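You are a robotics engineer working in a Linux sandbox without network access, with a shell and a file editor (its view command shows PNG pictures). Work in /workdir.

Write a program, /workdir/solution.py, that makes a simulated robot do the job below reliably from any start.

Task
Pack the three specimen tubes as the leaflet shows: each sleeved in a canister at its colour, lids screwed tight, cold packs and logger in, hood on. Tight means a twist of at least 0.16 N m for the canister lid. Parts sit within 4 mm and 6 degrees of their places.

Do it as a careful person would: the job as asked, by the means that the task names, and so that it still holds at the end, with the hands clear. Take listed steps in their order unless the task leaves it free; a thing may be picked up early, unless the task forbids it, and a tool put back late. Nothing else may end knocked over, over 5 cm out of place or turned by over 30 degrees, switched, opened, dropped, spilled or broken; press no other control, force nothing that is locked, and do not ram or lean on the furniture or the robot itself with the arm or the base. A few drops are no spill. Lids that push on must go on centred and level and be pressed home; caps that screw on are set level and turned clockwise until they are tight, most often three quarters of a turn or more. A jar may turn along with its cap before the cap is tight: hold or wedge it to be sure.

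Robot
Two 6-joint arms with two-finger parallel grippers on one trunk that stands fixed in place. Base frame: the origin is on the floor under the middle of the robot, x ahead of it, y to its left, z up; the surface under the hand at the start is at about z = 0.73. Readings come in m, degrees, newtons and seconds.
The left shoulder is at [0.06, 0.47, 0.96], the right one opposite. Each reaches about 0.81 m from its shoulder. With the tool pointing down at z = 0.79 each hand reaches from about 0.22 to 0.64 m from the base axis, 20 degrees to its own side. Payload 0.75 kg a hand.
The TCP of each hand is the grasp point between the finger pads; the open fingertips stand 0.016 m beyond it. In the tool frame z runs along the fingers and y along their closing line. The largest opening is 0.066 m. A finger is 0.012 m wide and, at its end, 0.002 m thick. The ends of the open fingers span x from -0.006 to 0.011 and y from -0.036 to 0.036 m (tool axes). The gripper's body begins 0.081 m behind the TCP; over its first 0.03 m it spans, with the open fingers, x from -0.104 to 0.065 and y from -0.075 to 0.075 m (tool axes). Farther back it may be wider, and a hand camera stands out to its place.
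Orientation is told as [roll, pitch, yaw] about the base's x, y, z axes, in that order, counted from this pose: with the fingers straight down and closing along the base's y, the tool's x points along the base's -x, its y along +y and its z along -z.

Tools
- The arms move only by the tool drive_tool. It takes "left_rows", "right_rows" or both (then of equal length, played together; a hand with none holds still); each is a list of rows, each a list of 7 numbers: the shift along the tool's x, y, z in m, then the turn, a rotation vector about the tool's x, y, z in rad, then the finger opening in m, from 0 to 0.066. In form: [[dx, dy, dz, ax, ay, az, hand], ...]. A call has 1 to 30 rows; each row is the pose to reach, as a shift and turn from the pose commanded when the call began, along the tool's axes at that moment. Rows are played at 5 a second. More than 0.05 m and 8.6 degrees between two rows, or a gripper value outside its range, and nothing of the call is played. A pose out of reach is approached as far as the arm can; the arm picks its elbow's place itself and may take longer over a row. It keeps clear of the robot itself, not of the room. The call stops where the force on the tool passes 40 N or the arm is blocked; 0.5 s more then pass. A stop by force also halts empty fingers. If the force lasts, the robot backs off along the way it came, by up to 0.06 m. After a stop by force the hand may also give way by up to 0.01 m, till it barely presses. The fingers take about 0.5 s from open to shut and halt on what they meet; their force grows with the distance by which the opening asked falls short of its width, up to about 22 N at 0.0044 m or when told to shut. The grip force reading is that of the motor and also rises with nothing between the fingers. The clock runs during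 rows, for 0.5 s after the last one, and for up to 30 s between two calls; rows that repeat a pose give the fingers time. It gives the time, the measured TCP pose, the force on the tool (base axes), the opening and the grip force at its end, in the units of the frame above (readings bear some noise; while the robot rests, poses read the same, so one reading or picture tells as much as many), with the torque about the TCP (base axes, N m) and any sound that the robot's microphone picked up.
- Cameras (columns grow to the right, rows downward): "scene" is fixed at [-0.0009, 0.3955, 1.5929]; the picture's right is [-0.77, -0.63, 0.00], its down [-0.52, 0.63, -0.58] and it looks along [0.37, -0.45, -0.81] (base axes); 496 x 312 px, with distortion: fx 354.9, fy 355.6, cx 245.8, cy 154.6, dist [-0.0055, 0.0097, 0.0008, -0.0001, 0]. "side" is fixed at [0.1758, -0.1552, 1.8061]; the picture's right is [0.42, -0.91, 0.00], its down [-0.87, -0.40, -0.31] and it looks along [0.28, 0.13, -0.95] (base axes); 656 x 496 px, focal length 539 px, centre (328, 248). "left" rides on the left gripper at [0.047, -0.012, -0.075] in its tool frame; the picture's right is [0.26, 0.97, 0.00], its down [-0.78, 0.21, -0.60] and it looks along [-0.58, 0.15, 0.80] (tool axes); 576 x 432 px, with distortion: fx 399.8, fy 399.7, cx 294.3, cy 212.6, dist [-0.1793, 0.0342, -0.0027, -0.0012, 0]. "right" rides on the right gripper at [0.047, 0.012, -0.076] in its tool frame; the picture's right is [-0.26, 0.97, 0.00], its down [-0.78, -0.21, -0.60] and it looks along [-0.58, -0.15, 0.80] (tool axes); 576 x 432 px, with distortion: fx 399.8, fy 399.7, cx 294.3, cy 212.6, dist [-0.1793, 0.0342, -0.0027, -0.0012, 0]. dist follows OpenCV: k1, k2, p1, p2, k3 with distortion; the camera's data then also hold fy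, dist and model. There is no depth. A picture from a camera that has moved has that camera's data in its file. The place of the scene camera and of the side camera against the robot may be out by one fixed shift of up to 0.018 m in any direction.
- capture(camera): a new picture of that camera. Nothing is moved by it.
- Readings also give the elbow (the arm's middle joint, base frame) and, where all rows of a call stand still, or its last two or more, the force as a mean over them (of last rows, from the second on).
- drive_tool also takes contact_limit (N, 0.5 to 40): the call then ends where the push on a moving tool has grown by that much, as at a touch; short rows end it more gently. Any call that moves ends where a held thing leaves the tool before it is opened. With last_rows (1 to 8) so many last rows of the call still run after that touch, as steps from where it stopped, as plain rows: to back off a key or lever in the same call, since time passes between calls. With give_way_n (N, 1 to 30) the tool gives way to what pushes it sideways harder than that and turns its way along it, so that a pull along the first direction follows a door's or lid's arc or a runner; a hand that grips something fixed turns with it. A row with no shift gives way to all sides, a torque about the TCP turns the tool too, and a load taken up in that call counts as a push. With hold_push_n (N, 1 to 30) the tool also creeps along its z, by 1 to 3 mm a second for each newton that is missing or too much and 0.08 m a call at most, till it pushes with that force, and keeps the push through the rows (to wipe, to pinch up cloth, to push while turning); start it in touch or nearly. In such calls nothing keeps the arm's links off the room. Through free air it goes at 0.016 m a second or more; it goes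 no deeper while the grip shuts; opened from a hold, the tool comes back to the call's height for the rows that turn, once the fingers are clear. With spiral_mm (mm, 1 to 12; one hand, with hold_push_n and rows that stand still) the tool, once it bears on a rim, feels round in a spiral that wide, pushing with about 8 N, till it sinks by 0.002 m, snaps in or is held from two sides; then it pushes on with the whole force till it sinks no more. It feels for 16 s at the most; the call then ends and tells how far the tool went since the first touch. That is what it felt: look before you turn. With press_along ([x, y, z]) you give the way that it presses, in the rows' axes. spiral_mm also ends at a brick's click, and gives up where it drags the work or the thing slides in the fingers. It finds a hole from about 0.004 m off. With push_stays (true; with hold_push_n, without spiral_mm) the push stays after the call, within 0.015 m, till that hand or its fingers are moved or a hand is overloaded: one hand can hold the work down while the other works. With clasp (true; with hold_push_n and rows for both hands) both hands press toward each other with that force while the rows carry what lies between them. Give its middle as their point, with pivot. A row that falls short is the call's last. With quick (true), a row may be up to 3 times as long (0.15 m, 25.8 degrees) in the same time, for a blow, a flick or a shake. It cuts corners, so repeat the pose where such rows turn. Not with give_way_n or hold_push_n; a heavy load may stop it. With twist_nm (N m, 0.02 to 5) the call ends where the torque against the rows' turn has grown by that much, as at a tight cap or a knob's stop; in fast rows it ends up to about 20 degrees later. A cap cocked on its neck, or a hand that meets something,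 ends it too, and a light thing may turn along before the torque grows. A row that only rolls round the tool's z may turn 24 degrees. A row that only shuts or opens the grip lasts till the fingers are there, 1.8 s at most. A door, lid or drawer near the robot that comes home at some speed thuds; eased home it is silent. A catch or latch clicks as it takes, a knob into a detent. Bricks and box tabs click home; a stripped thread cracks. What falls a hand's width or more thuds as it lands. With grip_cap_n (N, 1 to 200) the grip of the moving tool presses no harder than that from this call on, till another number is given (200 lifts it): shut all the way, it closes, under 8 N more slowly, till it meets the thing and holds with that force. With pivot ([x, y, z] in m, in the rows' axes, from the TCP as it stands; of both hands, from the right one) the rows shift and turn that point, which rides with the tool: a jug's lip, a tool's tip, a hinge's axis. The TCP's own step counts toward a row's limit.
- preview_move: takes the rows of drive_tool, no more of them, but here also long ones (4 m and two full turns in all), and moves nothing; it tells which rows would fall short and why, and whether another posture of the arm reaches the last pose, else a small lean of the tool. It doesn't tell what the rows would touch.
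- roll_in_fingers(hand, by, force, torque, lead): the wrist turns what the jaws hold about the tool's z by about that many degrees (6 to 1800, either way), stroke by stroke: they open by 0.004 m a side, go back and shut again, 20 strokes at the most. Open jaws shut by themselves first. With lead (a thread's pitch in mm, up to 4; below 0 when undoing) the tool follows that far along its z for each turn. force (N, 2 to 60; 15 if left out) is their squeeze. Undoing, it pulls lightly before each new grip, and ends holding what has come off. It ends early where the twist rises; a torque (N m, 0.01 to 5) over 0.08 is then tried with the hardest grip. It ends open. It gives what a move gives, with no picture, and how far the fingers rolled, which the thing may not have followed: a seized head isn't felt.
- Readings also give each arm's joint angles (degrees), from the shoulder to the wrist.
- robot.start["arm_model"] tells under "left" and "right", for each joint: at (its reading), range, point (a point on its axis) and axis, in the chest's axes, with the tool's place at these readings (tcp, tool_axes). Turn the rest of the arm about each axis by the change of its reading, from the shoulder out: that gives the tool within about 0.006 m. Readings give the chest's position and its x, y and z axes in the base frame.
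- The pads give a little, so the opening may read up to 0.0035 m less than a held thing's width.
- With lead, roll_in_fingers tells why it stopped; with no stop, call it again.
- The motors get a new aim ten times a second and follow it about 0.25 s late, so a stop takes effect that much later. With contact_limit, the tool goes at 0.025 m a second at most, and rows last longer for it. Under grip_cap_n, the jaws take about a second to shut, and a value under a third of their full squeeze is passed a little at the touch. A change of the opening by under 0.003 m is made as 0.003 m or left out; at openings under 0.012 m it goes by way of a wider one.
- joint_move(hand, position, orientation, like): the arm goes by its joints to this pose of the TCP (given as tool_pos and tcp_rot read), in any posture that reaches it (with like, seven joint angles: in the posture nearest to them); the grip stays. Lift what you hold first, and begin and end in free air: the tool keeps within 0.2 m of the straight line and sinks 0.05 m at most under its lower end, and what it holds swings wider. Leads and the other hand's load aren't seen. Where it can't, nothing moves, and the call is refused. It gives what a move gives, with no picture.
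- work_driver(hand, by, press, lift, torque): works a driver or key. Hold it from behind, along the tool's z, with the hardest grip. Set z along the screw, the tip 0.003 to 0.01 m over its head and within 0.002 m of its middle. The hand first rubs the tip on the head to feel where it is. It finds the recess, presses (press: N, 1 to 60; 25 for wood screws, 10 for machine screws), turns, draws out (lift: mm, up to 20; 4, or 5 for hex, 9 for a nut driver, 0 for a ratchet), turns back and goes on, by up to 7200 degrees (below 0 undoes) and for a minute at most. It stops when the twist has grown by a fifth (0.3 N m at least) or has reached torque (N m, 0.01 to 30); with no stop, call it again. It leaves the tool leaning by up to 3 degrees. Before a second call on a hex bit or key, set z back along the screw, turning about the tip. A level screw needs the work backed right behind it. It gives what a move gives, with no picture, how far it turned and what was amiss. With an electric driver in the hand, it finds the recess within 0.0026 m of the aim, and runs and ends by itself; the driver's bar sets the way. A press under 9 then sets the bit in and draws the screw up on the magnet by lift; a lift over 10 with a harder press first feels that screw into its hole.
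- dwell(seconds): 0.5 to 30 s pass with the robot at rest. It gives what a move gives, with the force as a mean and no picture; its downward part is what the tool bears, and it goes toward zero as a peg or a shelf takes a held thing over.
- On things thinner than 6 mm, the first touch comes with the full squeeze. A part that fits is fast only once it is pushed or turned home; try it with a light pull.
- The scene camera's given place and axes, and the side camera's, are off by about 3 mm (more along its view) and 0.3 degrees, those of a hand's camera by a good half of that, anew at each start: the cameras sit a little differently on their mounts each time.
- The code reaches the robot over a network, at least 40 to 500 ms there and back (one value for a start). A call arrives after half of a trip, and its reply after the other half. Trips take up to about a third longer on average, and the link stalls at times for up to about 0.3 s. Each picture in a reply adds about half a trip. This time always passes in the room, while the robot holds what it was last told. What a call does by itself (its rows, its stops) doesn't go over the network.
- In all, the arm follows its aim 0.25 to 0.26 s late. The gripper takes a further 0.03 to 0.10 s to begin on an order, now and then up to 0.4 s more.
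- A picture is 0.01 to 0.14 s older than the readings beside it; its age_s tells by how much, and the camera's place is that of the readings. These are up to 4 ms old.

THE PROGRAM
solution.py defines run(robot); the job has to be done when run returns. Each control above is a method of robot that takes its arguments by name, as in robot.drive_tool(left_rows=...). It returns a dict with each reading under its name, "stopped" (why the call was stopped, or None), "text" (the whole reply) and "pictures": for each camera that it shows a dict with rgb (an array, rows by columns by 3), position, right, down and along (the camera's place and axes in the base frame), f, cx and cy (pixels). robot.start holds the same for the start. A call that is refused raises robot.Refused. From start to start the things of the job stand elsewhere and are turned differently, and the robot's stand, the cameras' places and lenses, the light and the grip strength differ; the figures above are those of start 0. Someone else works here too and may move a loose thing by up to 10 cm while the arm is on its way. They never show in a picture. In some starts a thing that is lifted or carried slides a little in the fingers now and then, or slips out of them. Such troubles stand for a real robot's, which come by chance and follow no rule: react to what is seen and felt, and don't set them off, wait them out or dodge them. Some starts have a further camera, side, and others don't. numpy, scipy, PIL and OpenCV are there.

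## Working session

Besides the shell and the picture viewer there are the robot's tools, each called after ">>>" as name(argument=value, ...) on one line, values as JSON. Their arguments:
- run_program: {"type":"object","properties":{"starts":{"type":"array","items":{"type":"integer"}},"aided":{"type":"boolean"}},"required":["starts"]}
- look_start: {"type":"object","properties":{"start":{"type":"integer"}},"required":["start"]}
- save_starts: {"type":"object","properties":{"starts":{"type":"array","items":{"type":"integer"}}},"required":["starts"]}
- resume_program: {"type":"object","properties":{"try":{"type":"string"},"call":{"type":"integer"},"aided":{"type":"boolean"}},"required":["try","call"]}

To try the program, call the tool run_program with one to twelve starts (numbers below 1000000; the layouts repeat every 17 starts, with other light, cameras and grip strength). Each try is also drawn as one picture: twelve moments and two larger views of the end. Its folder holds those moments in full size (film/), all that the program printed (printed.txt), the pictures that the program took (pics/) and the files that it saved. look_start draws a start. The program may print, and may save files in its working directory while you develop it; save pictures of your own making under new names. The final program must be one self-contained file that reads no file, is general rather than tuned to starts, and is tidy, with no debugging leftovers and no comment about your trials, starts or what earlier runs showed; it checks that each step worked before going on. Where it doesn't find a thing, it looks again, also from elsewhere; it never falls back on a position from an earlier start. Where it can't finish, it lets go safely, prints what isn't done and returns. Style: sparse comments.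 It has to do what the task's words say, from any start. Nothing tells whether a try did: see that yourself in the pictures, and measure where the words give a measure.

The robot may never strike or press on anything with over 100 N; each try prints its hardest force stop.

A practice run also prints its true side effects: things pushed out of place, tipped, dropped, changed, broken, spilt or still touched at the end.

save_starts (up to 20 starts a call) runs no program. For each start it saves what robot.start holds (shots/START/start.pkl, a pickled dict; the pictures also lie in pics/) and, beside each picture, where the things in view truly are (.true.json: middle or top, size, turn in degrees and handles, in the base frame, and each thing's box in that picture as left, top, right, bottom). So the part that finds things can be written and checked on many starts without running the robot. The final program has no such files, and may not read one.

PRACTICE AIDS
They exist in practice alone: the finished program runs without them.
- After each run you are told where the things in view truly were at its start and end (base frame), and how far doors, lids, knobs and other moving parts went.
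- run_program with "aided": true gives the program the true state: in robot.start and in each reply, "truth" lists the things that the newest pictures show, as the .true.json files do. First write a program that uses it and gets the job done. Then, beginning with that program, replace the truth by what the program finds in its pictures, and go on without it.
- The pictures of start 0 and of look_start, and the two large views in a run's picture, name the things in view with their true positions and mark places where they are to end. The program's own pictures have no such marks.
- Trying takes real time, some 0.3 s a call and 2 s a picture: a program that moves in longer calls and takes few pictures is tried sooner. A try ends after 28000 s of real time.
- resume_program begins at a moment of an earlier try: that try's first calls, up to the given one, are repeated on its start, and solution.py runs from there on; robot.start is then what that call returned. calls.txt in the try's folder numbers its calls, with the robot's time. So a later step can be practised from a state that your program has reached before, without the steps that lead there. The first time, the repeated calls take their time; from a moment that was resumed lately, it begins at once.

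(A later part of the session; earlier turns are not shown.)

View /workdir/v/a.png

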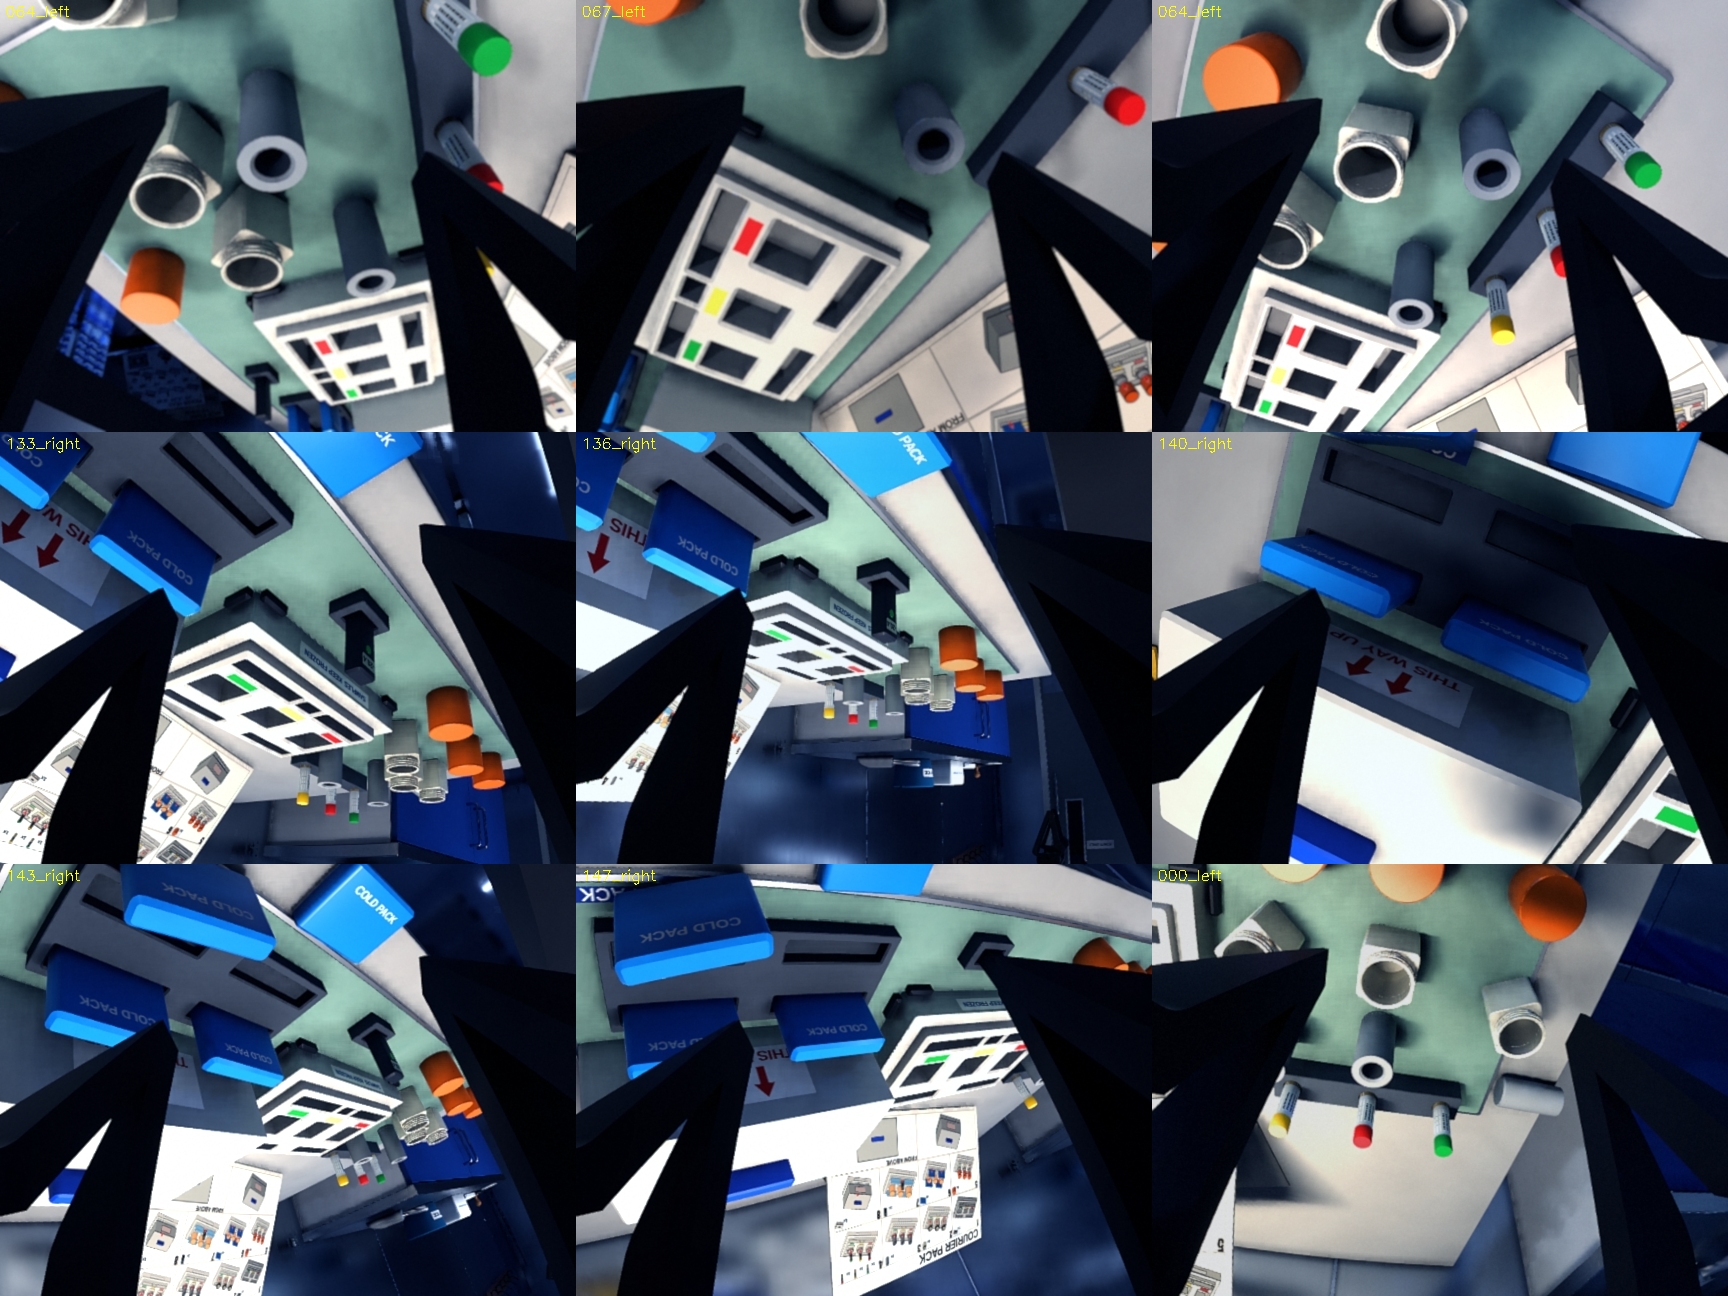

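```bash
cd /workdir && ls -la && ls src runs runs/003_start0 | head -100
```

```text
total 200
drwxr-xr-x  8 agent agent  4096 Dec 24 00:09 .
drwxr-xr-x 22 root  root   4096 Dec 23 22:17 ..
-rw-r--r--  1 agent agent  1575 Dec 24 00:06 G.json
-rw-r--r--  1 agent agent 26682 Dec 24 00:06 cal1.pkl
-rw-r--r--  1 agent agent  3135 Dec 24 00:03 cal1.py
-rw-r--r--  1 agent agent  3057 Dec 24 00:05 cal2.py
-rw-r--r--  1 agent agent   717 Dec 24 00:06 cal3.py
-rw-r--r--  1 agent agent  2617 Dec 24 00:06 cal4.py
-rw-r--r--  1 agent agent  1065 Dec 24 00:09 cal5.py
-rw-r--r--  1 agent agent  1238 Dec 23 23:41 dev.py
-rw-r--r--  1 agent agent  3811 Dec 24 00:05 geo0.py
-rw-r--r--  1 agent agent 78912 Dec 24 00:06 kin.pkl
-rw-r--r--  1 agent agent   442 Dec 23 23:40 mont.py
drwxr-xr-x  2 agent agent  4096 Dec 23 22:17 pics
-rw-r--r--  1 agent agent  2608 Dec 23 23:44 probe.py
drwxr-xr-x  7 agent agent  4096 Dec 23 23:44 runs
drwxr-xr-x 19 agent agent  4096 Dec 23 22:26 shots
-rw-r--r--  1 agent agent  7287 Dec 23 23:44 solution.py
drwxr-xr-x  2 agent agent  4096 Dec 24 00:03 src
drwxr-xr-x  3 agent agent  4096 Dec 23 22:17 start0
-rw-r--r--  1 agent agent  1514 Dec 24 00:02 t.py
-rw-r--r--  1 agent agent   223 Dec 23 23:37 up.py
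drwxr-xr-x  2 agent agent  4096 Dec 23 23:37 v
runs:
002_start0
003_start0
003_start16
003_start3
003_start8

runs/003_start0:
calls.txt
film
film.png
log.pkl
pics
printed.txt
solution.py

src:
a_kin.py
b_shape.py
```

```bash
cd /workdir && cat src/a_kin.py && cat src/b_shape.py
```

```text
import math
import numpy as np
import cv2
from scipy.spatial.transform import Rotation

DEG = math.pi / 180
EX, EY, EZ = np.eye(3)


# ---------------------------------------------------------------- geometry

def vec(*a):
    return np.array(a, float)


def unit(v):
    return v / max(np.linalg.norm(v), 1e-12)


def norm(v):
    return float(np.linalg.norm(v))


def rx(a):
    c, s = math.cos(a), math.sin(a)
    return np.array([[1, 0, 0], [0, c, -s], [0, s, c]])


def ry(a):
    c, s = math.cos(a), math.sin(a)
    return np.array([[c, 0, s], [0, 1, 0], [-s, 0, c]])


def rz(a):
    c, s = math.cos(a), math.sin(a)
    return np.array([[c, -s, 0], [s, c, 0], [0, 0, 1]])


def rot(v):
    return cv2.Rodrigues(np.asarray(v, float))[0]


def rotvec(R):
    return Rotation.from_matrix(R).as_rotvec()


def wrap(a, period=2 * math.pi):
    return (a + period / 2) % period - period / 2


def pose(p=(0, 0, 0), R=None):
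    T = np.eye(4)
    T[:3, 3] = p
    if R is not None:
        T[:3, :3] = R
    return T


def inv(T):
    return pose(-T[:3, :3].T @ T[:3, 3], T[:3, :3].T)


def apply(T, pts):
    return np.asarray(pts) @ T[:3, :3].T + T[:3, 3]


def shifted(T, d):
    return pose(T[:3, 3] + d, T[:3, :3])


def nudged(T, d):
    """T shifted by d[:3] and turned by d[3:] about its own origin, in world axes."""
    return pose(T[:3, 3] + d[:3], rot(d[3:]) @ T[:3, :3])


def gap(A, B):
    """The nudge that takes B to A."""
    return np.r_[A[:3, 3] - B[:3, 3], rotvec(A[:3, :3] @ B[:3, :3].T)]


def turned(T, centre, R):
    return pose(centre + R @ (T[:3, 3] - centre), R @ T[:3, :3])


# ---------------------------------------------------------------- arm kinematics

HANDS = ('left', 'right')
OTHER = {'left': 'right', 'right': 'left'}
SIDE = {'left': 1, 'right': -1}
DOWN = np.diag([-1.0, 1, -1])
FLANGE = np.array([[0.0, 0, 1], [0, 1, 0], [-1, 0, 0]])
UPPER, FORE, TOOL = vec(0.06, 0, 0.3), 0.3, 0.1998
UPPER_LEN, UPPER_LEAN = norm(UPPER), math.atan2(0.06, 0.3)
Q_LOW = vec(-175, -104, -88, -175, -105, -175) * DEG
Q_HIGH = vec(175, 70, 88, 175, 126, 175) * DEG


def shoulder(hand):
    return vec(0.06, 0.47 * SIDE[hand], 0.96)


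def from_rpy(rpy):
    r, p, y = np.asarray(rpy) * DEG
    return rz(y) @ ry(p) @ rx(r) @ DOWN


def to_rpy(R):
    return Rotation.from_matrix(R @ DOWN).as_euler('xyz', degrees=True)


def from_readings(hand, angles):
    a, m = np.asarray(angles, float), -SIDE[hand]
    return vec(m * a[0], a[1], a[3] - 90, m * a[4], a[5], m * a[6]) * DEG


def to_readings(hand, q):
    a, m = q / DEG, -SIDE[hand]
    return [m * a[0], a[1], 0.0, a[2] + 90, m * a[3], a[4], m * a[5]]


def chain(hand, q):
    """Tool pose, and a point on each joint's axis with that axis."""
    s = shoulder(hand)
    R1 = rz(q[0])
    R2 = R1 @ ry(q[1])
    R3 = R2 @ ry(q[2])
    R4 = R3 @ rx(q[3])
    R5 = R4 @ ry(q[4])
    R = R5 @ rx(q[5]) @ FLANGE
    elbow = s + R2 @ UPPER
    wrist = elbow + FORE * R3[:, 0]
    points = np.array([s, s, elbow, wrist, wrist, wrist])
    axes = np.array([EZ, R1[:, 1], R1[:, 1], R3[:, 0], R4[:, 1], R5[:, 0]])
    return pose(wrist + TOOL * R[:, 2], R), points, axes


def fk(hand, q):
    return chain(hand, q)[0]


def jacobian(hand, q):
    T, points, axes = chain(hand, q)
    return np.vstack([np.cross(axes, T[:3, 3] - points).T, axes.T])


def stretch(hand, T):
    return norm(T[:3, 3] - TOOL * T[:3, 2] - shoulder(hand))


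def ik(hand, T, near=None):
    """Joint angles for T with the elbow up (None out of reach); not checked against the joints' ranges."""
    w = T[:3, 3] - TOOL * T[:3, 2] - shoulder(hand)
    d = norm(w)
    if not 0.12 < d < UPPER_LEN + FORE:
        return None
    q1 = math.atan2(w[1], w[0])
    lift = math.acos((UPPER_LEN ** 2 + d * d - FORE ** 2) / (2 * UPPER_LEN * d))
    bend = math.acos((d * d - UPPER_LEN ** 2 - FORE ** 2) / (2 * UPPER_LEN * FORE))
    q2 = math.atan2(math.hypot(w[0], w[1]), w[2]) - lift - UPPER_LEAN
    q3 = bend + UPPER_LEAN - math.pi / 2
    M = (rz(q1) @ ry(q2 + q3)).T @ T[:3, :3] @ FLANGE.T
    q5 = math.acos(min(1.0, max(-1.0, M[0, 0])))
    q = vec(q1, q2, q3, math.atan2(M[1, 0], -M[2, 0]), q5, math.atan2(M[0, 1], M[0, 2]))
    if near is not None:
        flip = q * vec(1, 1, 1, 1, -1, 1) + vec(0, 0, 0, math.pi, 0, math.pi)
        q = min((near + wrap(c - near) for c in (q, flip)), key=lambda c: norm(c - near))
    return q


def in_range(q, margin=0.0):
    return q is not None and bool(np.all(q > Q_LOW + margin) and np.all(q < Q_HIGH - margin))


def leaning(heading, tilt, roll=0.0):
    """Tool axes with the fingers pointing toward heading, tilt off the vertical."""
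    return rz(heading) @ ry(-tilt) @ DOWN @ rz(roll)


# ---------------------------------------------------------------- shapes, built from convex solids (sizes in mm)

def rect(lx, ly, x=0.0, y=0.0, cut=0.0):
    a, b = lx / 2, ly / 2
    ring = [(a, -b), (a, b), (-a, b), (-a, -b)]
    if cut:
        ring = [(a, cut - b), (a, b - cut), (a - cut, b), (cut - a, b),
                (-a, b - cut), (-a, cut - b), (cut - a, -b), (a - cut, -b)]
    return np.array(ring) + (x, y)


def circle(d, x=0.0, y=0.0):
    t = np.arange(32) * math.pi / 16
    return np.c_[np.cos(t), np.sin(t)] * d / 2 * 1.003 + (x, y)


class Solid:
    """A convex frustum from the outline low at z0 to the outline high at z1."""

    def __init__(self, low, z0, z1, top, wall=None, high=None, edges='blw'):
        high = low if high is None else high
        n = len(low)
        self.low = np.c_[low, np.full(n, z0)] / 1000
        self.high = np.c_[high, np.full(n, z1)] / 1000
        self.round, self.edges = n > 16, edges
        side = np.cross(np.roll(self.low, -1, 0) - self.low, self.high - self.low)
        side /= np.linalg.norm(side, axis=1)[:, None]
        self.normals = np.vstack([side, EZ, -EZ])
        self.offsets = np.r_[np.sum(side * self.low, 1), z1 / 1000, -z0 / 1000]
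        self.top = vec(*top)
        self.wall = self.top * 0.55 if wall is None else vec(*wall)
        self.corners = np.vstack([self.low, self.high])

    def span(self, eye, dirs):
        """Where rays enter and leave, and through which faces."""
        slope = dirs @ self.normals.T
        slope[np.abs(slope) < 1e-9] = 1e-9
        t = (self.offsets - self.normals @ eye) / slope
        enter, leave = np.where(slope < 0, t, -9.0), np.where(slope > 0, t, 9.0)
        i, j, k = enter.argmax(1), leave.argmin(1), np.arange(len(t))
        return enter[k, i], leave[k, j], i, j

    def depth(self, pts):
        """How far points lie inside (negative outside)."""
        return (self.offsets - pts @ self.normals.T).min(-1)

    def lines(self, eye):
        """Edges as pairs of end points; b, l and w in edges stand for bottom, lid and wall."""
        out = [np.stack([ring, np.roll(ring, -1, 0)], 1)
               for ring, key in ((self.low, 'b'), (self.high, 'l')) if key in self.edges]
        if 'w' in self.edges and not self.round:
            out.append(np.stack([self.low, self.high], 1))
        elif 'w' in self.edges:
            a, b = self.low.mean(0), self.high.mean(0)
            ra, rb = norm(self.low[0] - a) / 1.003, norm(self.high[0] - b) / 1.003
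            d = eye - a
            c = (ra + (rb - ra) * d[2] / (b[2] - a[2])) / max(math.hypot(d[0], d[1]), 1e-9)
            if abs(c) < 1:
                for sign in (1, -1):
                    e = rz(math.atan2(d[1], d[0]) + sign * math.acos(c))[:, 0]
                    out.append(np.array([[a + ra * e, b + rb * e]]))
        return out


class Shape:
    """Solids less holes."""

    def __init__(self, solids, holes=()):
        self.solids, self.holes = list(solids), list(holes)
        self.corners = np.vstack([s.corners for s in self.solids])
        self.lo, self.hi = self.corners.min(0), self.corners.max(0)
        self.middle = (self.lo + self.hi) / 2
        self.radius = np.linalg.norm(self.corners - self.middle, axis=1).max()

    def trace(self, T, eye, dirs):
        """Distance (inf for a miss) and colour of what unit rays meet."""
        far, colour = np.full(len(dirs), np.inf), np.zeros((len(dirs), 3))
        eye, dirs = (eye - T[:3, 3]) @ T[:3, :3], dirs @ T[:3, :3]
        safe = np.where(np.abs(dirs) < 1e-9, 1e-9, dirs)
        a, b = (self.lo - eye) / safe, (self.hi - eye) / safe
        rays = np.flatnonzero(np.maximum(a, b).min(1) > np.maximum(np.minimum(a, b).max(1), 0))
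        if not len(rays):
            return far, colour
        parts, n = self.solids + self.holes, len(self.solids)
        enter, leave, first, last = map(np.array, zip(*(s.span(eye, dirs[rays]) for s in parts)))
        t = np.vstack([enter[:n], leave[n:]])
        good = (enter < leave) & (t > 0.004)
        if self.holes:
            inside = (enter[None] < t[:, None] + 1e-6) & (t[:, None] + 1e-6 < leave[None])
            good &= inside[:, :n].any(1) & ~inside[:, n:].any(1)
        t = np.where(good, t, np.inf)
        best = t.argmin(0)
        far[rays] = t.min(0)
        for k in np.unique(best):
            m, s = best == k, parts[k]
            up = (s.normals[first[k, m]] if k < n else -s.normals[last[k, m]]) @ T[2, :3]
            colour[rays[m]] = s.wall + np.clip(up, -0.3, 1)[:, None] * (s.top - s.wall)
        return far, colour

    def lines(self, T, eye):
        eye = (eye - T[:3, 3]) @ T[:3, :3]
        found = [g for s in self.solids + self.holes for g in s.lines(eye)]
        return apply(T, np.vstack(found)) if found else np.zeros((0, 2, 3))


class Body:
    def __init__(self, shape, T, key=None, blind=False):
        self.shape, self.T, self.key, self.blind = shape, T, key, blind


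def trace(bodies, eye, dirs):
    """Distance, colour and index of the nearest body along each ray (-1 for none)."""
    far, colour, who = np.full(len(dirs), np.inf), np.zeros((len(dirs), 3)), np.full(len(dirs), -1)
    for k, body in enumerate(bodies):
        to = apply(body.T, body.shape.middle) - eye
        rays = np.flatnonzero(to @ to - np.maximum(dirs @ to, 0) ** 2 < body.shape.radius ** 2)
        if len(rays):
            t, c = body.shape.trace(body.T, eye, dirs[rays])
            m = t < far[rays]
            far[rays[m]], colour[rays[m]], who[rays[m]] = t[m], c[m], k
    return far, colour, who


# ---------------------------------------------------------------- pictures

TONE_AXES = np.array([[1 / 3, 1 / 3, 1 / 3], [1.0, -1.0, 0.0], [0.5, 0.5, -1.0]])


def tone(rgb):
    """Log brightness and two log colour ratios."""
    return np.log(np.maximum(rgb, 0) + 20.0) @ TONE_AXES.T


class Picture:
    def __init__(self, data):
        self.rgb = np.asarray(data['rgb'], np.float32)
        self.h, self.w = self.rgb.shape[:2]
        self.f = vec(data['f'], data.get('fy', data['f']))
        self.c = vec(data['cx'], data['cy'])
        self.dist = np.asarray(data.get('dist', np.zeros(5)), float)
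        u, _, vt = np.linalg.svd(np.array([data['right'], data['down'], data['along']], float).T)
        self.read = pose(data['position'], u @ vt)
        self.T = self.read.copy()

    def bend(self, xy):
        k1, k2, p1, p2, k3 = self.dist
        x, y = xy[..., 0], xy[..., 1]
        r = x * x + y * y
        g = 1 + r * (k1 + r * (k2 + r * k3))
        return np.stack([x * g + 2 * p1 * x * y + p2 * (r + 2 * x * x),
                         y * g + p1 * (r + 2 * y * y) + 2 * p2 * x * y], -1)

    def project(self, pts, T=None):
        """Pixels of points; far outside the picture for what lies beside or behind the camera."""
        T = self.T if T is None else T
        p = (pts - T[:3, 3]) @ T[:3, :3]
        xy = p[..., :2] / np.maximum(p[..., 2:], 1e-4)
        wild = (np.abs(xy).max(-1) > 1.25) | (p[..., 2] < 0.01)
        return np.where(wild[..., None], -999.0, self.bend(np.clip(xy, -2, 2)) * self.f + self.c)

    def rays(self, uv):
        want = (np.asarray(uv, float) - self.c) / self.f
        xy = want.copy()
        for _ in range(10):
            xy += want - self.bend(xy)
        d = np.c_[xy, np.ones(len(xy))]
        return d / np.linalg.norm(d, axis=1)[:, None] @ self.T[:3, :3].T

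    def within(self, uv, margin=2):
        u, v = uv[..., 0], uv[..., 1]
        return (u > margin) & (u < self.w - 1 - margin) & (v > margin) & (v < self.h - 1 - margin)

    def sample(self, uv, image=None):
        """Colours at pixels given as rows by columns by 2."""
        uv = uv.astype(np.float32)
        return cv2.remap(self.rgb if image is None else image, uv[..., 0], uv[..., 1],
                         cv2.INTER_LINEAR, borderMode=cv2.BORDER_REPLICATE)

    def render(self, bodies, step=4):
        u, v = np.meshgrid(np.arange(step // 2, self.w, step), np.arange(step // 2, self.h, step))
        far, colour, who = trace(bodies, self.T[:3, 3], self.rays(np.c_[u.ravel(), v.ravel()]))
        return far.reshape(u.shape), colour.reshape(u.shape + (3,)), who.reshape(u.shape)


class Outline:
    """Points on the model's edges that should show in a picture, with the colour step expected across each."""

    def __init__(self, pic, bodies, only=None, pitch=5.0):
        eye = pic.T[:3, 3]
        pts, along, owner = [np.zeros((0, 3))], [np.zeros((0, 3))], [np.zeros(0, int)]
        for k, body in enumerate(bodies):
            if body.blind or (only is not None and body.key not in only):
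                continue
            ends = body.shape.lines(body.T, eye)
            d = ends[:, 1] - ends[:, 0]
            mid = ends.mean(1) - eye
            reach = np.maximum(np.linalg.norm(mid, axis=1), 0.05)
            seen = np.linalg.norm(np.cross(d, mid), axis=1) / reach ** 2 * pic.f[0]
            total = np.r_[0, np.cumsum(seen / pitch)]
            at = np.arange(0.5, total[-1])
            i = np.searchsorted(total, at) - 1
            pts.append(ends[i, 0] + d[i] * ((at - total[i]) / (total[i + 1] - total[i]))[:, None])
            along.append(d[i] / np.linalg.norm(d[i], axis=1)[:, None])
            owner.append(np.full(len(i), k))
        self.pts, along, self.owner = map(np.concatenate, (pts, along, owner))
        self.uv = pic.project(self.pts)
        t = pic.project(self.pts + 1e-4 * along) - self.uv
        self.normal = np.c_[-t[:, 1], t[:, 0]] / np.maximum(np.linalg.norm(t, axis=1), 1e-12)[:, None]
        self.keep(pic.within(self.uv, 4))
        n = len(self.pts)
        rays = pic.rays(np.vstack([self.uv + s * self.normal for s in (-0.7, 0.7, -2.0, 2.0)]))
        far, colour, who = trace(bodies, eye, rays)
        far, who, shade = far.reshape(4, n), who.reshape(4, n), tone(colour).reshape(4, n, 3)
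        reach = np.linalg.norm(self.pts - eye, axis=1)
        slack = 0.0015 + 3 * reach / pic.f[0]
        blind = np.array([b.blind for b in bodies] + [True])
        self.step = shade[1] - shade[0]
        self.sides = shade[2:].transpose(1, 0, 2)
        own = (who[:2] == self.owner) & (np.abs(far[:2] - reach) < slack)
        clean = np.linalg.norm(shade[3] - shade[2] - self.step, axis=1) < 0.8 * np.linalg.norm(self.step, axis=1)
        self.keep(own.any(0) & (far[:2] > reach - slack).all(0) & ~blind[who].any(0) & clean
                  & (np.linalg.norm(self.step, axis=1) > 0.16))

    def keep(self, mask):
        for name, value in vars(self).items():
            setattr(self, name, value[mask])

    def search(self, pic, reach):
        """For each point the offsets (px) of edges across it and how well each matches."""
        offsets = np.arange(-reach - 2, reach + 2.1, 0.5)
        line = self.uv[:, None] + offsets[None, :, None] * self.normal[:, None]
        tangent = self.normal[:, None, ::-1] * (1, -1)
        rgb = sum(pic.sample(line + s * tangent) for s in (-1.5, 0, 1.5)) / 3
        shade = tone(rgb)
        step = shade[:, 8:] - shade[:, :-8]
        size = np.linalg.norm(step, axis=2)
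        want = np.linalg.norm(self.step, axis=1)[:, None]
        agree = np.einsum('nkc,nc->nk', step, self.step) / (size * want + 1e-9)
        match = np.clip(size / (0.1 + 0.3 * want), 0, 1) ** 2 * np.clip(0.4 + 0.6 * agree, 0.03, 1) ** 2
        root = np.sqrt(rgb + 4)
        slope = np.linalg.norm(root[:, 5:-1] - root[:, 1:-5], axis=2)
        a, b, c = slope[:, :-2], slope[:, 1:-1], slope[:, 2:]
        match = np.where((b >= a) & (b > c) & pic.within(line[:, 4:-4]), match, 0)
        where = offsets[4:-4] + 0.25 * np.clip((c - a) / (2 * b - a - c + 1e-9), -1, 1)
        best = np.argsort(-match, axis=1)[:, :6]
        self.found, self.match = np.take_along_axis(where, best, 1), np.take_along_axis(match, best, 1)

    def pull(self, at, spread):
        """Offset from at to the edge that each point most likely belongs to, and the trust in it."""
        miss = self.found - at[:, None]
        like = self.match * np.exp(-0.5 * (miss / np.reshape(spread, (-1, 1))) ** 2)
        total = like.sum(1) + 1e-12
        return (like * miss).sum(1) / total, like.max(1) / (total + 0.15)

    def rates(self, pic, centre):
        """Pixels along the normal for a nudge of the points about centre."""
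        g = np.stack([np.sum((pic.project(self.pts + 1e-5 * e) - pic.project(self.pts)) * self.normal, 1) / 1e-5
                      for e in np.eye(3)], 1)
        g = np.clip(g, -2e4, 2e4)
        return np.c_[g, np.cross(self.pts - centre, g)]
```

```bash
cd /workdir && cat geo0.py && cat G.json && cat dev.py && cat cal1.py
```

```text
G=dict(top=45.,ledge=35.,floor=15.,ch=2.,pocket=49.,pitch=79.,sx=57.5,sy=64.5,sl=86.,sw=21.,gl=28.,gw=18.,gx=57.5,lx=35.5,ll=34.,lw=12.,ux=154.,uy=225.,ox=186.,oy=260.,
 mx0=-201.,mx1=132.,my0=-428.,my1=427.,tx=100.,ty=290.,tl=210.,tw=36.,th=38.,px=-130.,py=-285.,pl=216.,pw=92.,ph=24.,kx=-160.,ky=-60.,kl=46.,kw=36.,kh=24.,ex=-255.,ey=500.,sfloor=15.)
WHITE=(235,228,222); DARK=(40,45,62)
def fixtures(g):
    g=type('g',(),dict(g))
    holes=[]
    for x,y,a,b,f in [(0,k*g.pitch,g.pocket,g.pocket,g.floor) for k in(1,0,-1)]+[(g.sx if i>0 else -g.sx2,j*g.sy,g.sw,g.sl,g.sfloor) for i in(1,-1) for j in(1,-1)]+[(-g.gx,0,g.gw,g.gl,g.sfloor)]:
        holes+=[Solid(rect(a,b,x,y),f,g.top-g.ch+0.01,(125,122,125),(35,38,48),edges='lb'),Solid(rect(a,b,x,y),g.top-g.ch,g.top+0.01,WHITE,(130,128,130),high=rect(a+2*g.ch,b+2*g.ch,x,y),edges='')]
    tray=Shape([Solid(rect(g.ox,g.oy),8,g.ledge,WHITE,(55,65,75),edges='lw'),Solid(rect(g.ux,g.uy),g.ledge-0.1,g.top-g.ch2,WHITE,(60,62,70),edges='lb'),Solid(rect(g.ux,g.uy),g.top-g.ch2,g.top,WHITE,(130,128,130),high=rect(g.ux-2*g.ch2,g.uy-2*g.ch2),edges='')]+[Solid(rect(g.lw,g.ll,-g.lx,k*g.pitch),g.top-1,g.top+0.1,c,c,edges='l') for k,c in((1,(245,35,40)),(0,(250,220,60)),(-1,(25,210,70)))],holes)
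    mat=Shape([Solid(rect(g.mx1-g.mx0,g.my1-g.my0,(g.mx0+g.mx1)/2,(g.my0+g.my1)/2),0,g.mz,(110,150,130),(110,150,130),edges='l')])
    table=Shape([Solid(rect(1000,2500,g.ex+500,g.ey-1250),-30,0,(190,182,182),edges='l')])
    racks=[Shape([Solid(rect(w,l,x,y),8,h,DARK,(18,20,28))]) for x,y,l,w,h in((g.tx,g.ty,g.tl,g.tw,g.th),(g.px,g.py,g.pl,g.pw,g.ph),(g.kx,g.ky,g.kl,g.kw,g.kh))]
    return [tray,mat,table]+racks
G.update(cw=46.,csh=21.,cn=44.,cb=39.,ccut=2.5,sd=36.,sh=20.,ld=52.,td=16.,cd=18.,cz=27.,hh=35.,hl=80.,hw=20.,pch=2.,x0=0.,y0=0.,mz=8.,sx2=57.5,ch2=2.,rim=3.)
G.update(top=37.,ledge=27.,floor=12.,sfloor=12.,mx0=-195.,th=36.,ph=18.,kh=20.,tl=200.)
def shapes(g):
    g=type('g',(),dict(g))
    SH={'can':Shape([Solid(rect(g.cw,g.cw,cut=g.ccut),-33,g.csh,(225,215,200),(120,125,115)),Solid(circle(g.cn),g.csh-1,33,(225,215,200),(150,150,140),edges='lw')],[Solid(circle(g.cb),-30,33.1,(100,100,100),(55,57,62),edges='l')]),
     'sleeve':Shape([Solid(circle(g.sd),-38,38,(165,168,185),(65,75,90))],[Solid(circle(g.sh),-38.1,38.1,(15,15,22),(15,15,22),edges='lb')]),
     'lid':Shape([Solid(circle(g.ld),-25,25,(250,120,50),(160,55,15))]),
     'pack':Shape([Solid(rect(83,18,cut=g.pch),-33,33-g.pch,(50,140,245),(8,50,130),edges='lw'),Solid(rect(83,18,cut=g.pch),33-g.pch,33,(50,140,245),(30,120,230),high=rect(83-2*g.pch,18-2*g.pch,cut=g.pch/2),edges='l')]),
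     'logger':Shape([Solid(rect(26,16,cut=1.5),-34,34,(45,47,60),(14,15,22))]),
     'hood':Shape([Solid(rect(260,186,cut=2),-63,g.hh,(245,240,235),(65,75,85),edges='lw'),Solid(rect(g.hl,g.hw,cut=2),g.hh-.1,63,(35,85,240),(5,20,110))])}
    for n,c in(('red',(235,30,40)),('yellow',(250,220,50)),('green',(20,170,60))):
        SH[n]=Shape([Solid(circle(g.td),-44,g.cz+1,(170,170,175),(150,152,160),edges='w'),Solid(circle(g.cd),g.cz,44,c,np.array(c)*0.6)])
    return SH
SH=shapes(G)
def kind(n):
    for k in('red','yellow','green','lid','sleeve','pack','logger','hood'):
        if k in n.split(): return k
    return 'can'
def fingers(w):
    out=[]
    for s in(1,-1):
        def R(x0,x1,y0,y1): return rect(x1-x0,y1-y0,(x0+x1)/2,s*(w*500+(y0+y1)/2))
        out.append(Solid(R(-38,29,0,42),-62,19,(8,8,10),high=R(-8,13,-2,6)))
    return Shape(out)
MOUNT={h:None for h in HANDS}
def draw(pic,o,name=None,s=2):
    im=cv2.resize(pic.rgb[...,::-1].astype('u1'),None,fx=s,fy=s,interpolation=cv2.INTER_CUBIC)
    for u in pic.project(o.pts): cv2.circle(im,tuple(np.round(((u+0.5)*s-0.5)*8).astype(int).tolist()),6,(255,0,255),-1,cv2.LINE_AA,3)
    if name: cv2.imwrite(name,im)
    return im
{"top": 59.17590738657219, "ledge": 44.105564250700354, "floor": 24.96877084807684, "ch": 2.0, "pocket": 47.08072447869649, "pitch": 78.03576173206184, "sx": 57.470705474289836, "sy": 63.0317013487318, "sl": 84.39106915236523, "sw": 19.44938621687892, "gl": 27.358770084849837, "gw": 17.307198479266003, "gx": 56.63376179301989, "lx": 35.032451530014605, "ll": 33.3552854334599, "lw": 11.267472626335005, "ux": 152.09411700691925, "uy": 226.61424317828073, "ox": 185.91158516919822, "oy": 260.2924804626026, "mx0": -200.02901141844674, "mx1": 133.5742174428759, "my0": -425.70295992102524, "my1": 429.584219425702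, "tx": 100.6074642354525, "ty": 290.6924740602125, "tl": 198.875698353218, "tw": 33.54380528284549, "th": 36.737715921935774, "px": -129.94237793917367, "py": -285.3674092501047, "pl": 220.10905655562803, "pw": 92.10897442877966, "ph": 22.785387093572577, "kx": -159.86808963080446, "ky": -59.96041513744056, "kl": 47.39537749473928, "kw": 35.4642880247854, "kh": 23.270872152412903, "ex": -260.69500352754983, "ey": 500.00018388520675, "sfloor": 25.0081096740421, "cw": 46.01515166500495, "csh": 18.55217542558691, "cn": 43.926659575705806, "cb": 37.069631087322215, "ccut": 3.43583378670882, "sd": 35.27352889243022, "sh": 17.95994450672249, "ld": 51.67033389414346, "td": 16.507473712528782, "cd": 17.084550810988897, "cz": 28.95134807843975, "hh": 36.125075414711574, "hl": 79.96726327969924, "hw": 15.946334998544815, "pch": 3.331189840870267, "x0": -5.04499479997081, "y0": 0.09660525940910204, "mz": 8.0, "sx2": 56.69581413892287, "ch2": 2.0, "rim": 3.0}import json,glob,pickle,cv2,numpy as np
np.set_printoptions(precision=4,suppress=True,linewidth=170)
def proj(d,p):
    q=np.asarray(p,float)-d['position']; z=q@np.array(d['along']); x=q@np.array(d['right'])/z; y=q@np.array(d['down'])/z
    k1,k2,p1,p2,k3=d.get('dist',np.zeros(5)); r=x*x+y*y; g=1+k1*r+k2*r*r
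    return np.stack([d['cx']+d['f']*(x*g+2*p1*x*y+p2*(r+2*x*x)), d['cy']+d.get('fy',d['f'])*(y*g+p1*(r+2*y*y)+2*p2*x*y)],-1)
def ortho(d,z,x0,x1,y0,y1,res):
    X,Y=np.meshgrid(np.arange(x1,x0,-res),np.arange(y1,y0,-res),indexing='ij')
    uv=proj(d,np.stack([X,Y,np.full_like(X,z)],-1)).astype('f4')
    return cv2.remap(d['rgb'][...,::-1].copy(),uv[...,0],uv[...,1],cv2.INTER_CUBIC)
def start(s): return pickle.load(open(f'shots/{s}/start.pkl','rb'))
def truth(s):
    T={}
    for f in glob.glob(f'shots/{s}/pics/*.true.json'):
        for t in json.load(open(f))['things']: T[(t['name'],tuple(t['centre']))]=t
    return list(T.values())
def off(s):
    c=[t for t in truth(s) if 'logger' in t['name']][0]['centre']; return np.array([c[0]-0.3,c[1]+0.13,0])
def pic(f):
    d={k:(np.array(v) if isinstance(v,list) else v) for k,v in json.load(open(f[:-4]+'.json')).items()}; d['rgb']=cv2.imread(f)[...,::-1].copy(); return d
exec(open('src/a_kin.py').read()); exec(open('src/b_shape.py').read()); exec(open('geo0.py').read())
import dev,pickle,time,sys
np.set_printoptions(precision=2,suppress=True,linewidth=170)
def load(s):
    o,L=pickle.load(open(f'runs/003_start{s}/log.pkl','rb')); out=[]
    for i,l in enumerate(L):
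        if l[0]=='capture' and l[1]['camera'] in HANDS and len(out)<40:
            h=l[1]['camera']; r=L[i-1][2]; p=Picture(l[2]['pictures'][h]); p.hand=h; p.tool=pose(r[h+'_tool_pos'],from_rpy(r[h+'_tcp_rot'])); p.s=s
            p.force=r[h+'_mean force']; p.cmd=L[i-2][1]; out.append(p)
    for h in HANDS:
        Ms=[inv(p.tool)@p.read for p in out if p.hand==h]; M=nudged(Ms[0],np.median([gap(m,Ms[0]) for m in Ms],0))
        for p in out:
            if p.hand==h: p.mount=M; p.tool=p.read@inv(M)
    return pose(vec(0.46,-0.07,0.73)+o),out
def scene(p,M,fx):
    B=[Body(s,M,'fix') for s in fx]
    for t in dev.truth(p.s):
        if t['tilt']==0: B.append(Body(SH[kind(t['name'])],pose(t['centre'],rz(t['yaw']*DEG)),kind(t['name'])))
    return B+[Body(fingers(0.066),p.T@inv(p.mount),blind=True)]
def coarse(p,B,R=56):
    o=Outline(p,B,pitch=8); sh=tone(cv2.GaussianBlur(p.rgb,(0,0),2)).astype('f4'); gx=cv2.Sobel(sh,-1,1,0)/2; gy=cv2.Sobel(sh,-1,0,1)/2
    best=[]
    sh_=np.stack(np.meshgrid(np.arange(-R,R+1,3),np.arange(-R,R+1,3)),-1).reshape(-1,2)
    e=o.step/np.linalg.norm(o.step,axis=1)[:,None]
    for roll in np.arange(-6,6.1,1.5):
        T=p.T@pose(R=rz(roll*DEG)); uv=p.project(o.pts,T)[:,None]+sh_[None]
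        g=np.einsum('nkc,nc->nk',p.sample(uv,gx),e*o.normal[:,:1])+np.einsum('nkc,nc->nk',p.sample(uv,gy),e*o.normal[:,1:])
        sc=(np.tanh(g*3)*p.within(uv)).sum(0); k=sc.argmax(); best.append((sc[k],roll,sh_[k]))
    best.sort(key=lambda b:-b[0]); out=[]
    for sc,roll,d in best[:3]: out.append(p.T@pose(R=rz(roll*DEG)@ry(-d[0]/p.f[0])@rx(d[1]/p.f[0])))
    return out
def fit(p,M,fx,sched,prior):
    for reach,sp in sched:
        o=Outline(p,scene(p,M,fx)); o.search(p,reach); J=-o.rates(p,p.T[:3,3]); d=np.zeros(6)
        W=np.diag(1/np.array([0.015]*3+[0.1]*3)**2); g0=gap(p.T,prior)
        for s in np.geomspace(sp,max(sp/2.5,0.8),6):
            r,w=o.pull(J@d,s); w=w/s**2
            d+=np.linalg.solve(J.T@(J*w[:,None])+W*10,J.T@(w*r)-10*W@(g0+d))
        p.T=nudged(p.T,d)
    r,w=o.pull(J@d,1.2)
    return o,w.mean(),np.sqrt((w*r*r).sum()/w.sum())
if __name__=='__main__':
    fx=fixtures(G); res={}
    for s in(0,3,8,16):
        M,P=load(s); ims=[]
        for i,p in enumerate(P):
            t=time.time(); c=[]
            for T in coarse(p,scene(p,M,fx)):
                p.T=T; o,q,rms=fit(p,M,fx,[(20,8),(12,4),(6,2)],p.read); c.append((q,p.T,o,rms))
            q,p.T,o,rms=max(c,key=lambda a:a[0]); res[s,i]=p.T
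            if s==0: print(s,i,p.hand,len(o.pts),'%.2f %.2f'%(q,rms),gap(p.T@inv(p.mount),p.tool)*[1e3,1e3,1e3,57.3,57.3,57.3],'%.1f'%(time.time()-t))
            if s==0 and i in(2,17,25,35): ims.append(draw(p,o,s=1.5))
        if s==0: cv2.imwrite('v/a.png',np.vstack([np.hstack(ims[:2]),np.hstack(ims[2:])]))
    pickle.dump(res,open('cal1.pkl','wb'))
```

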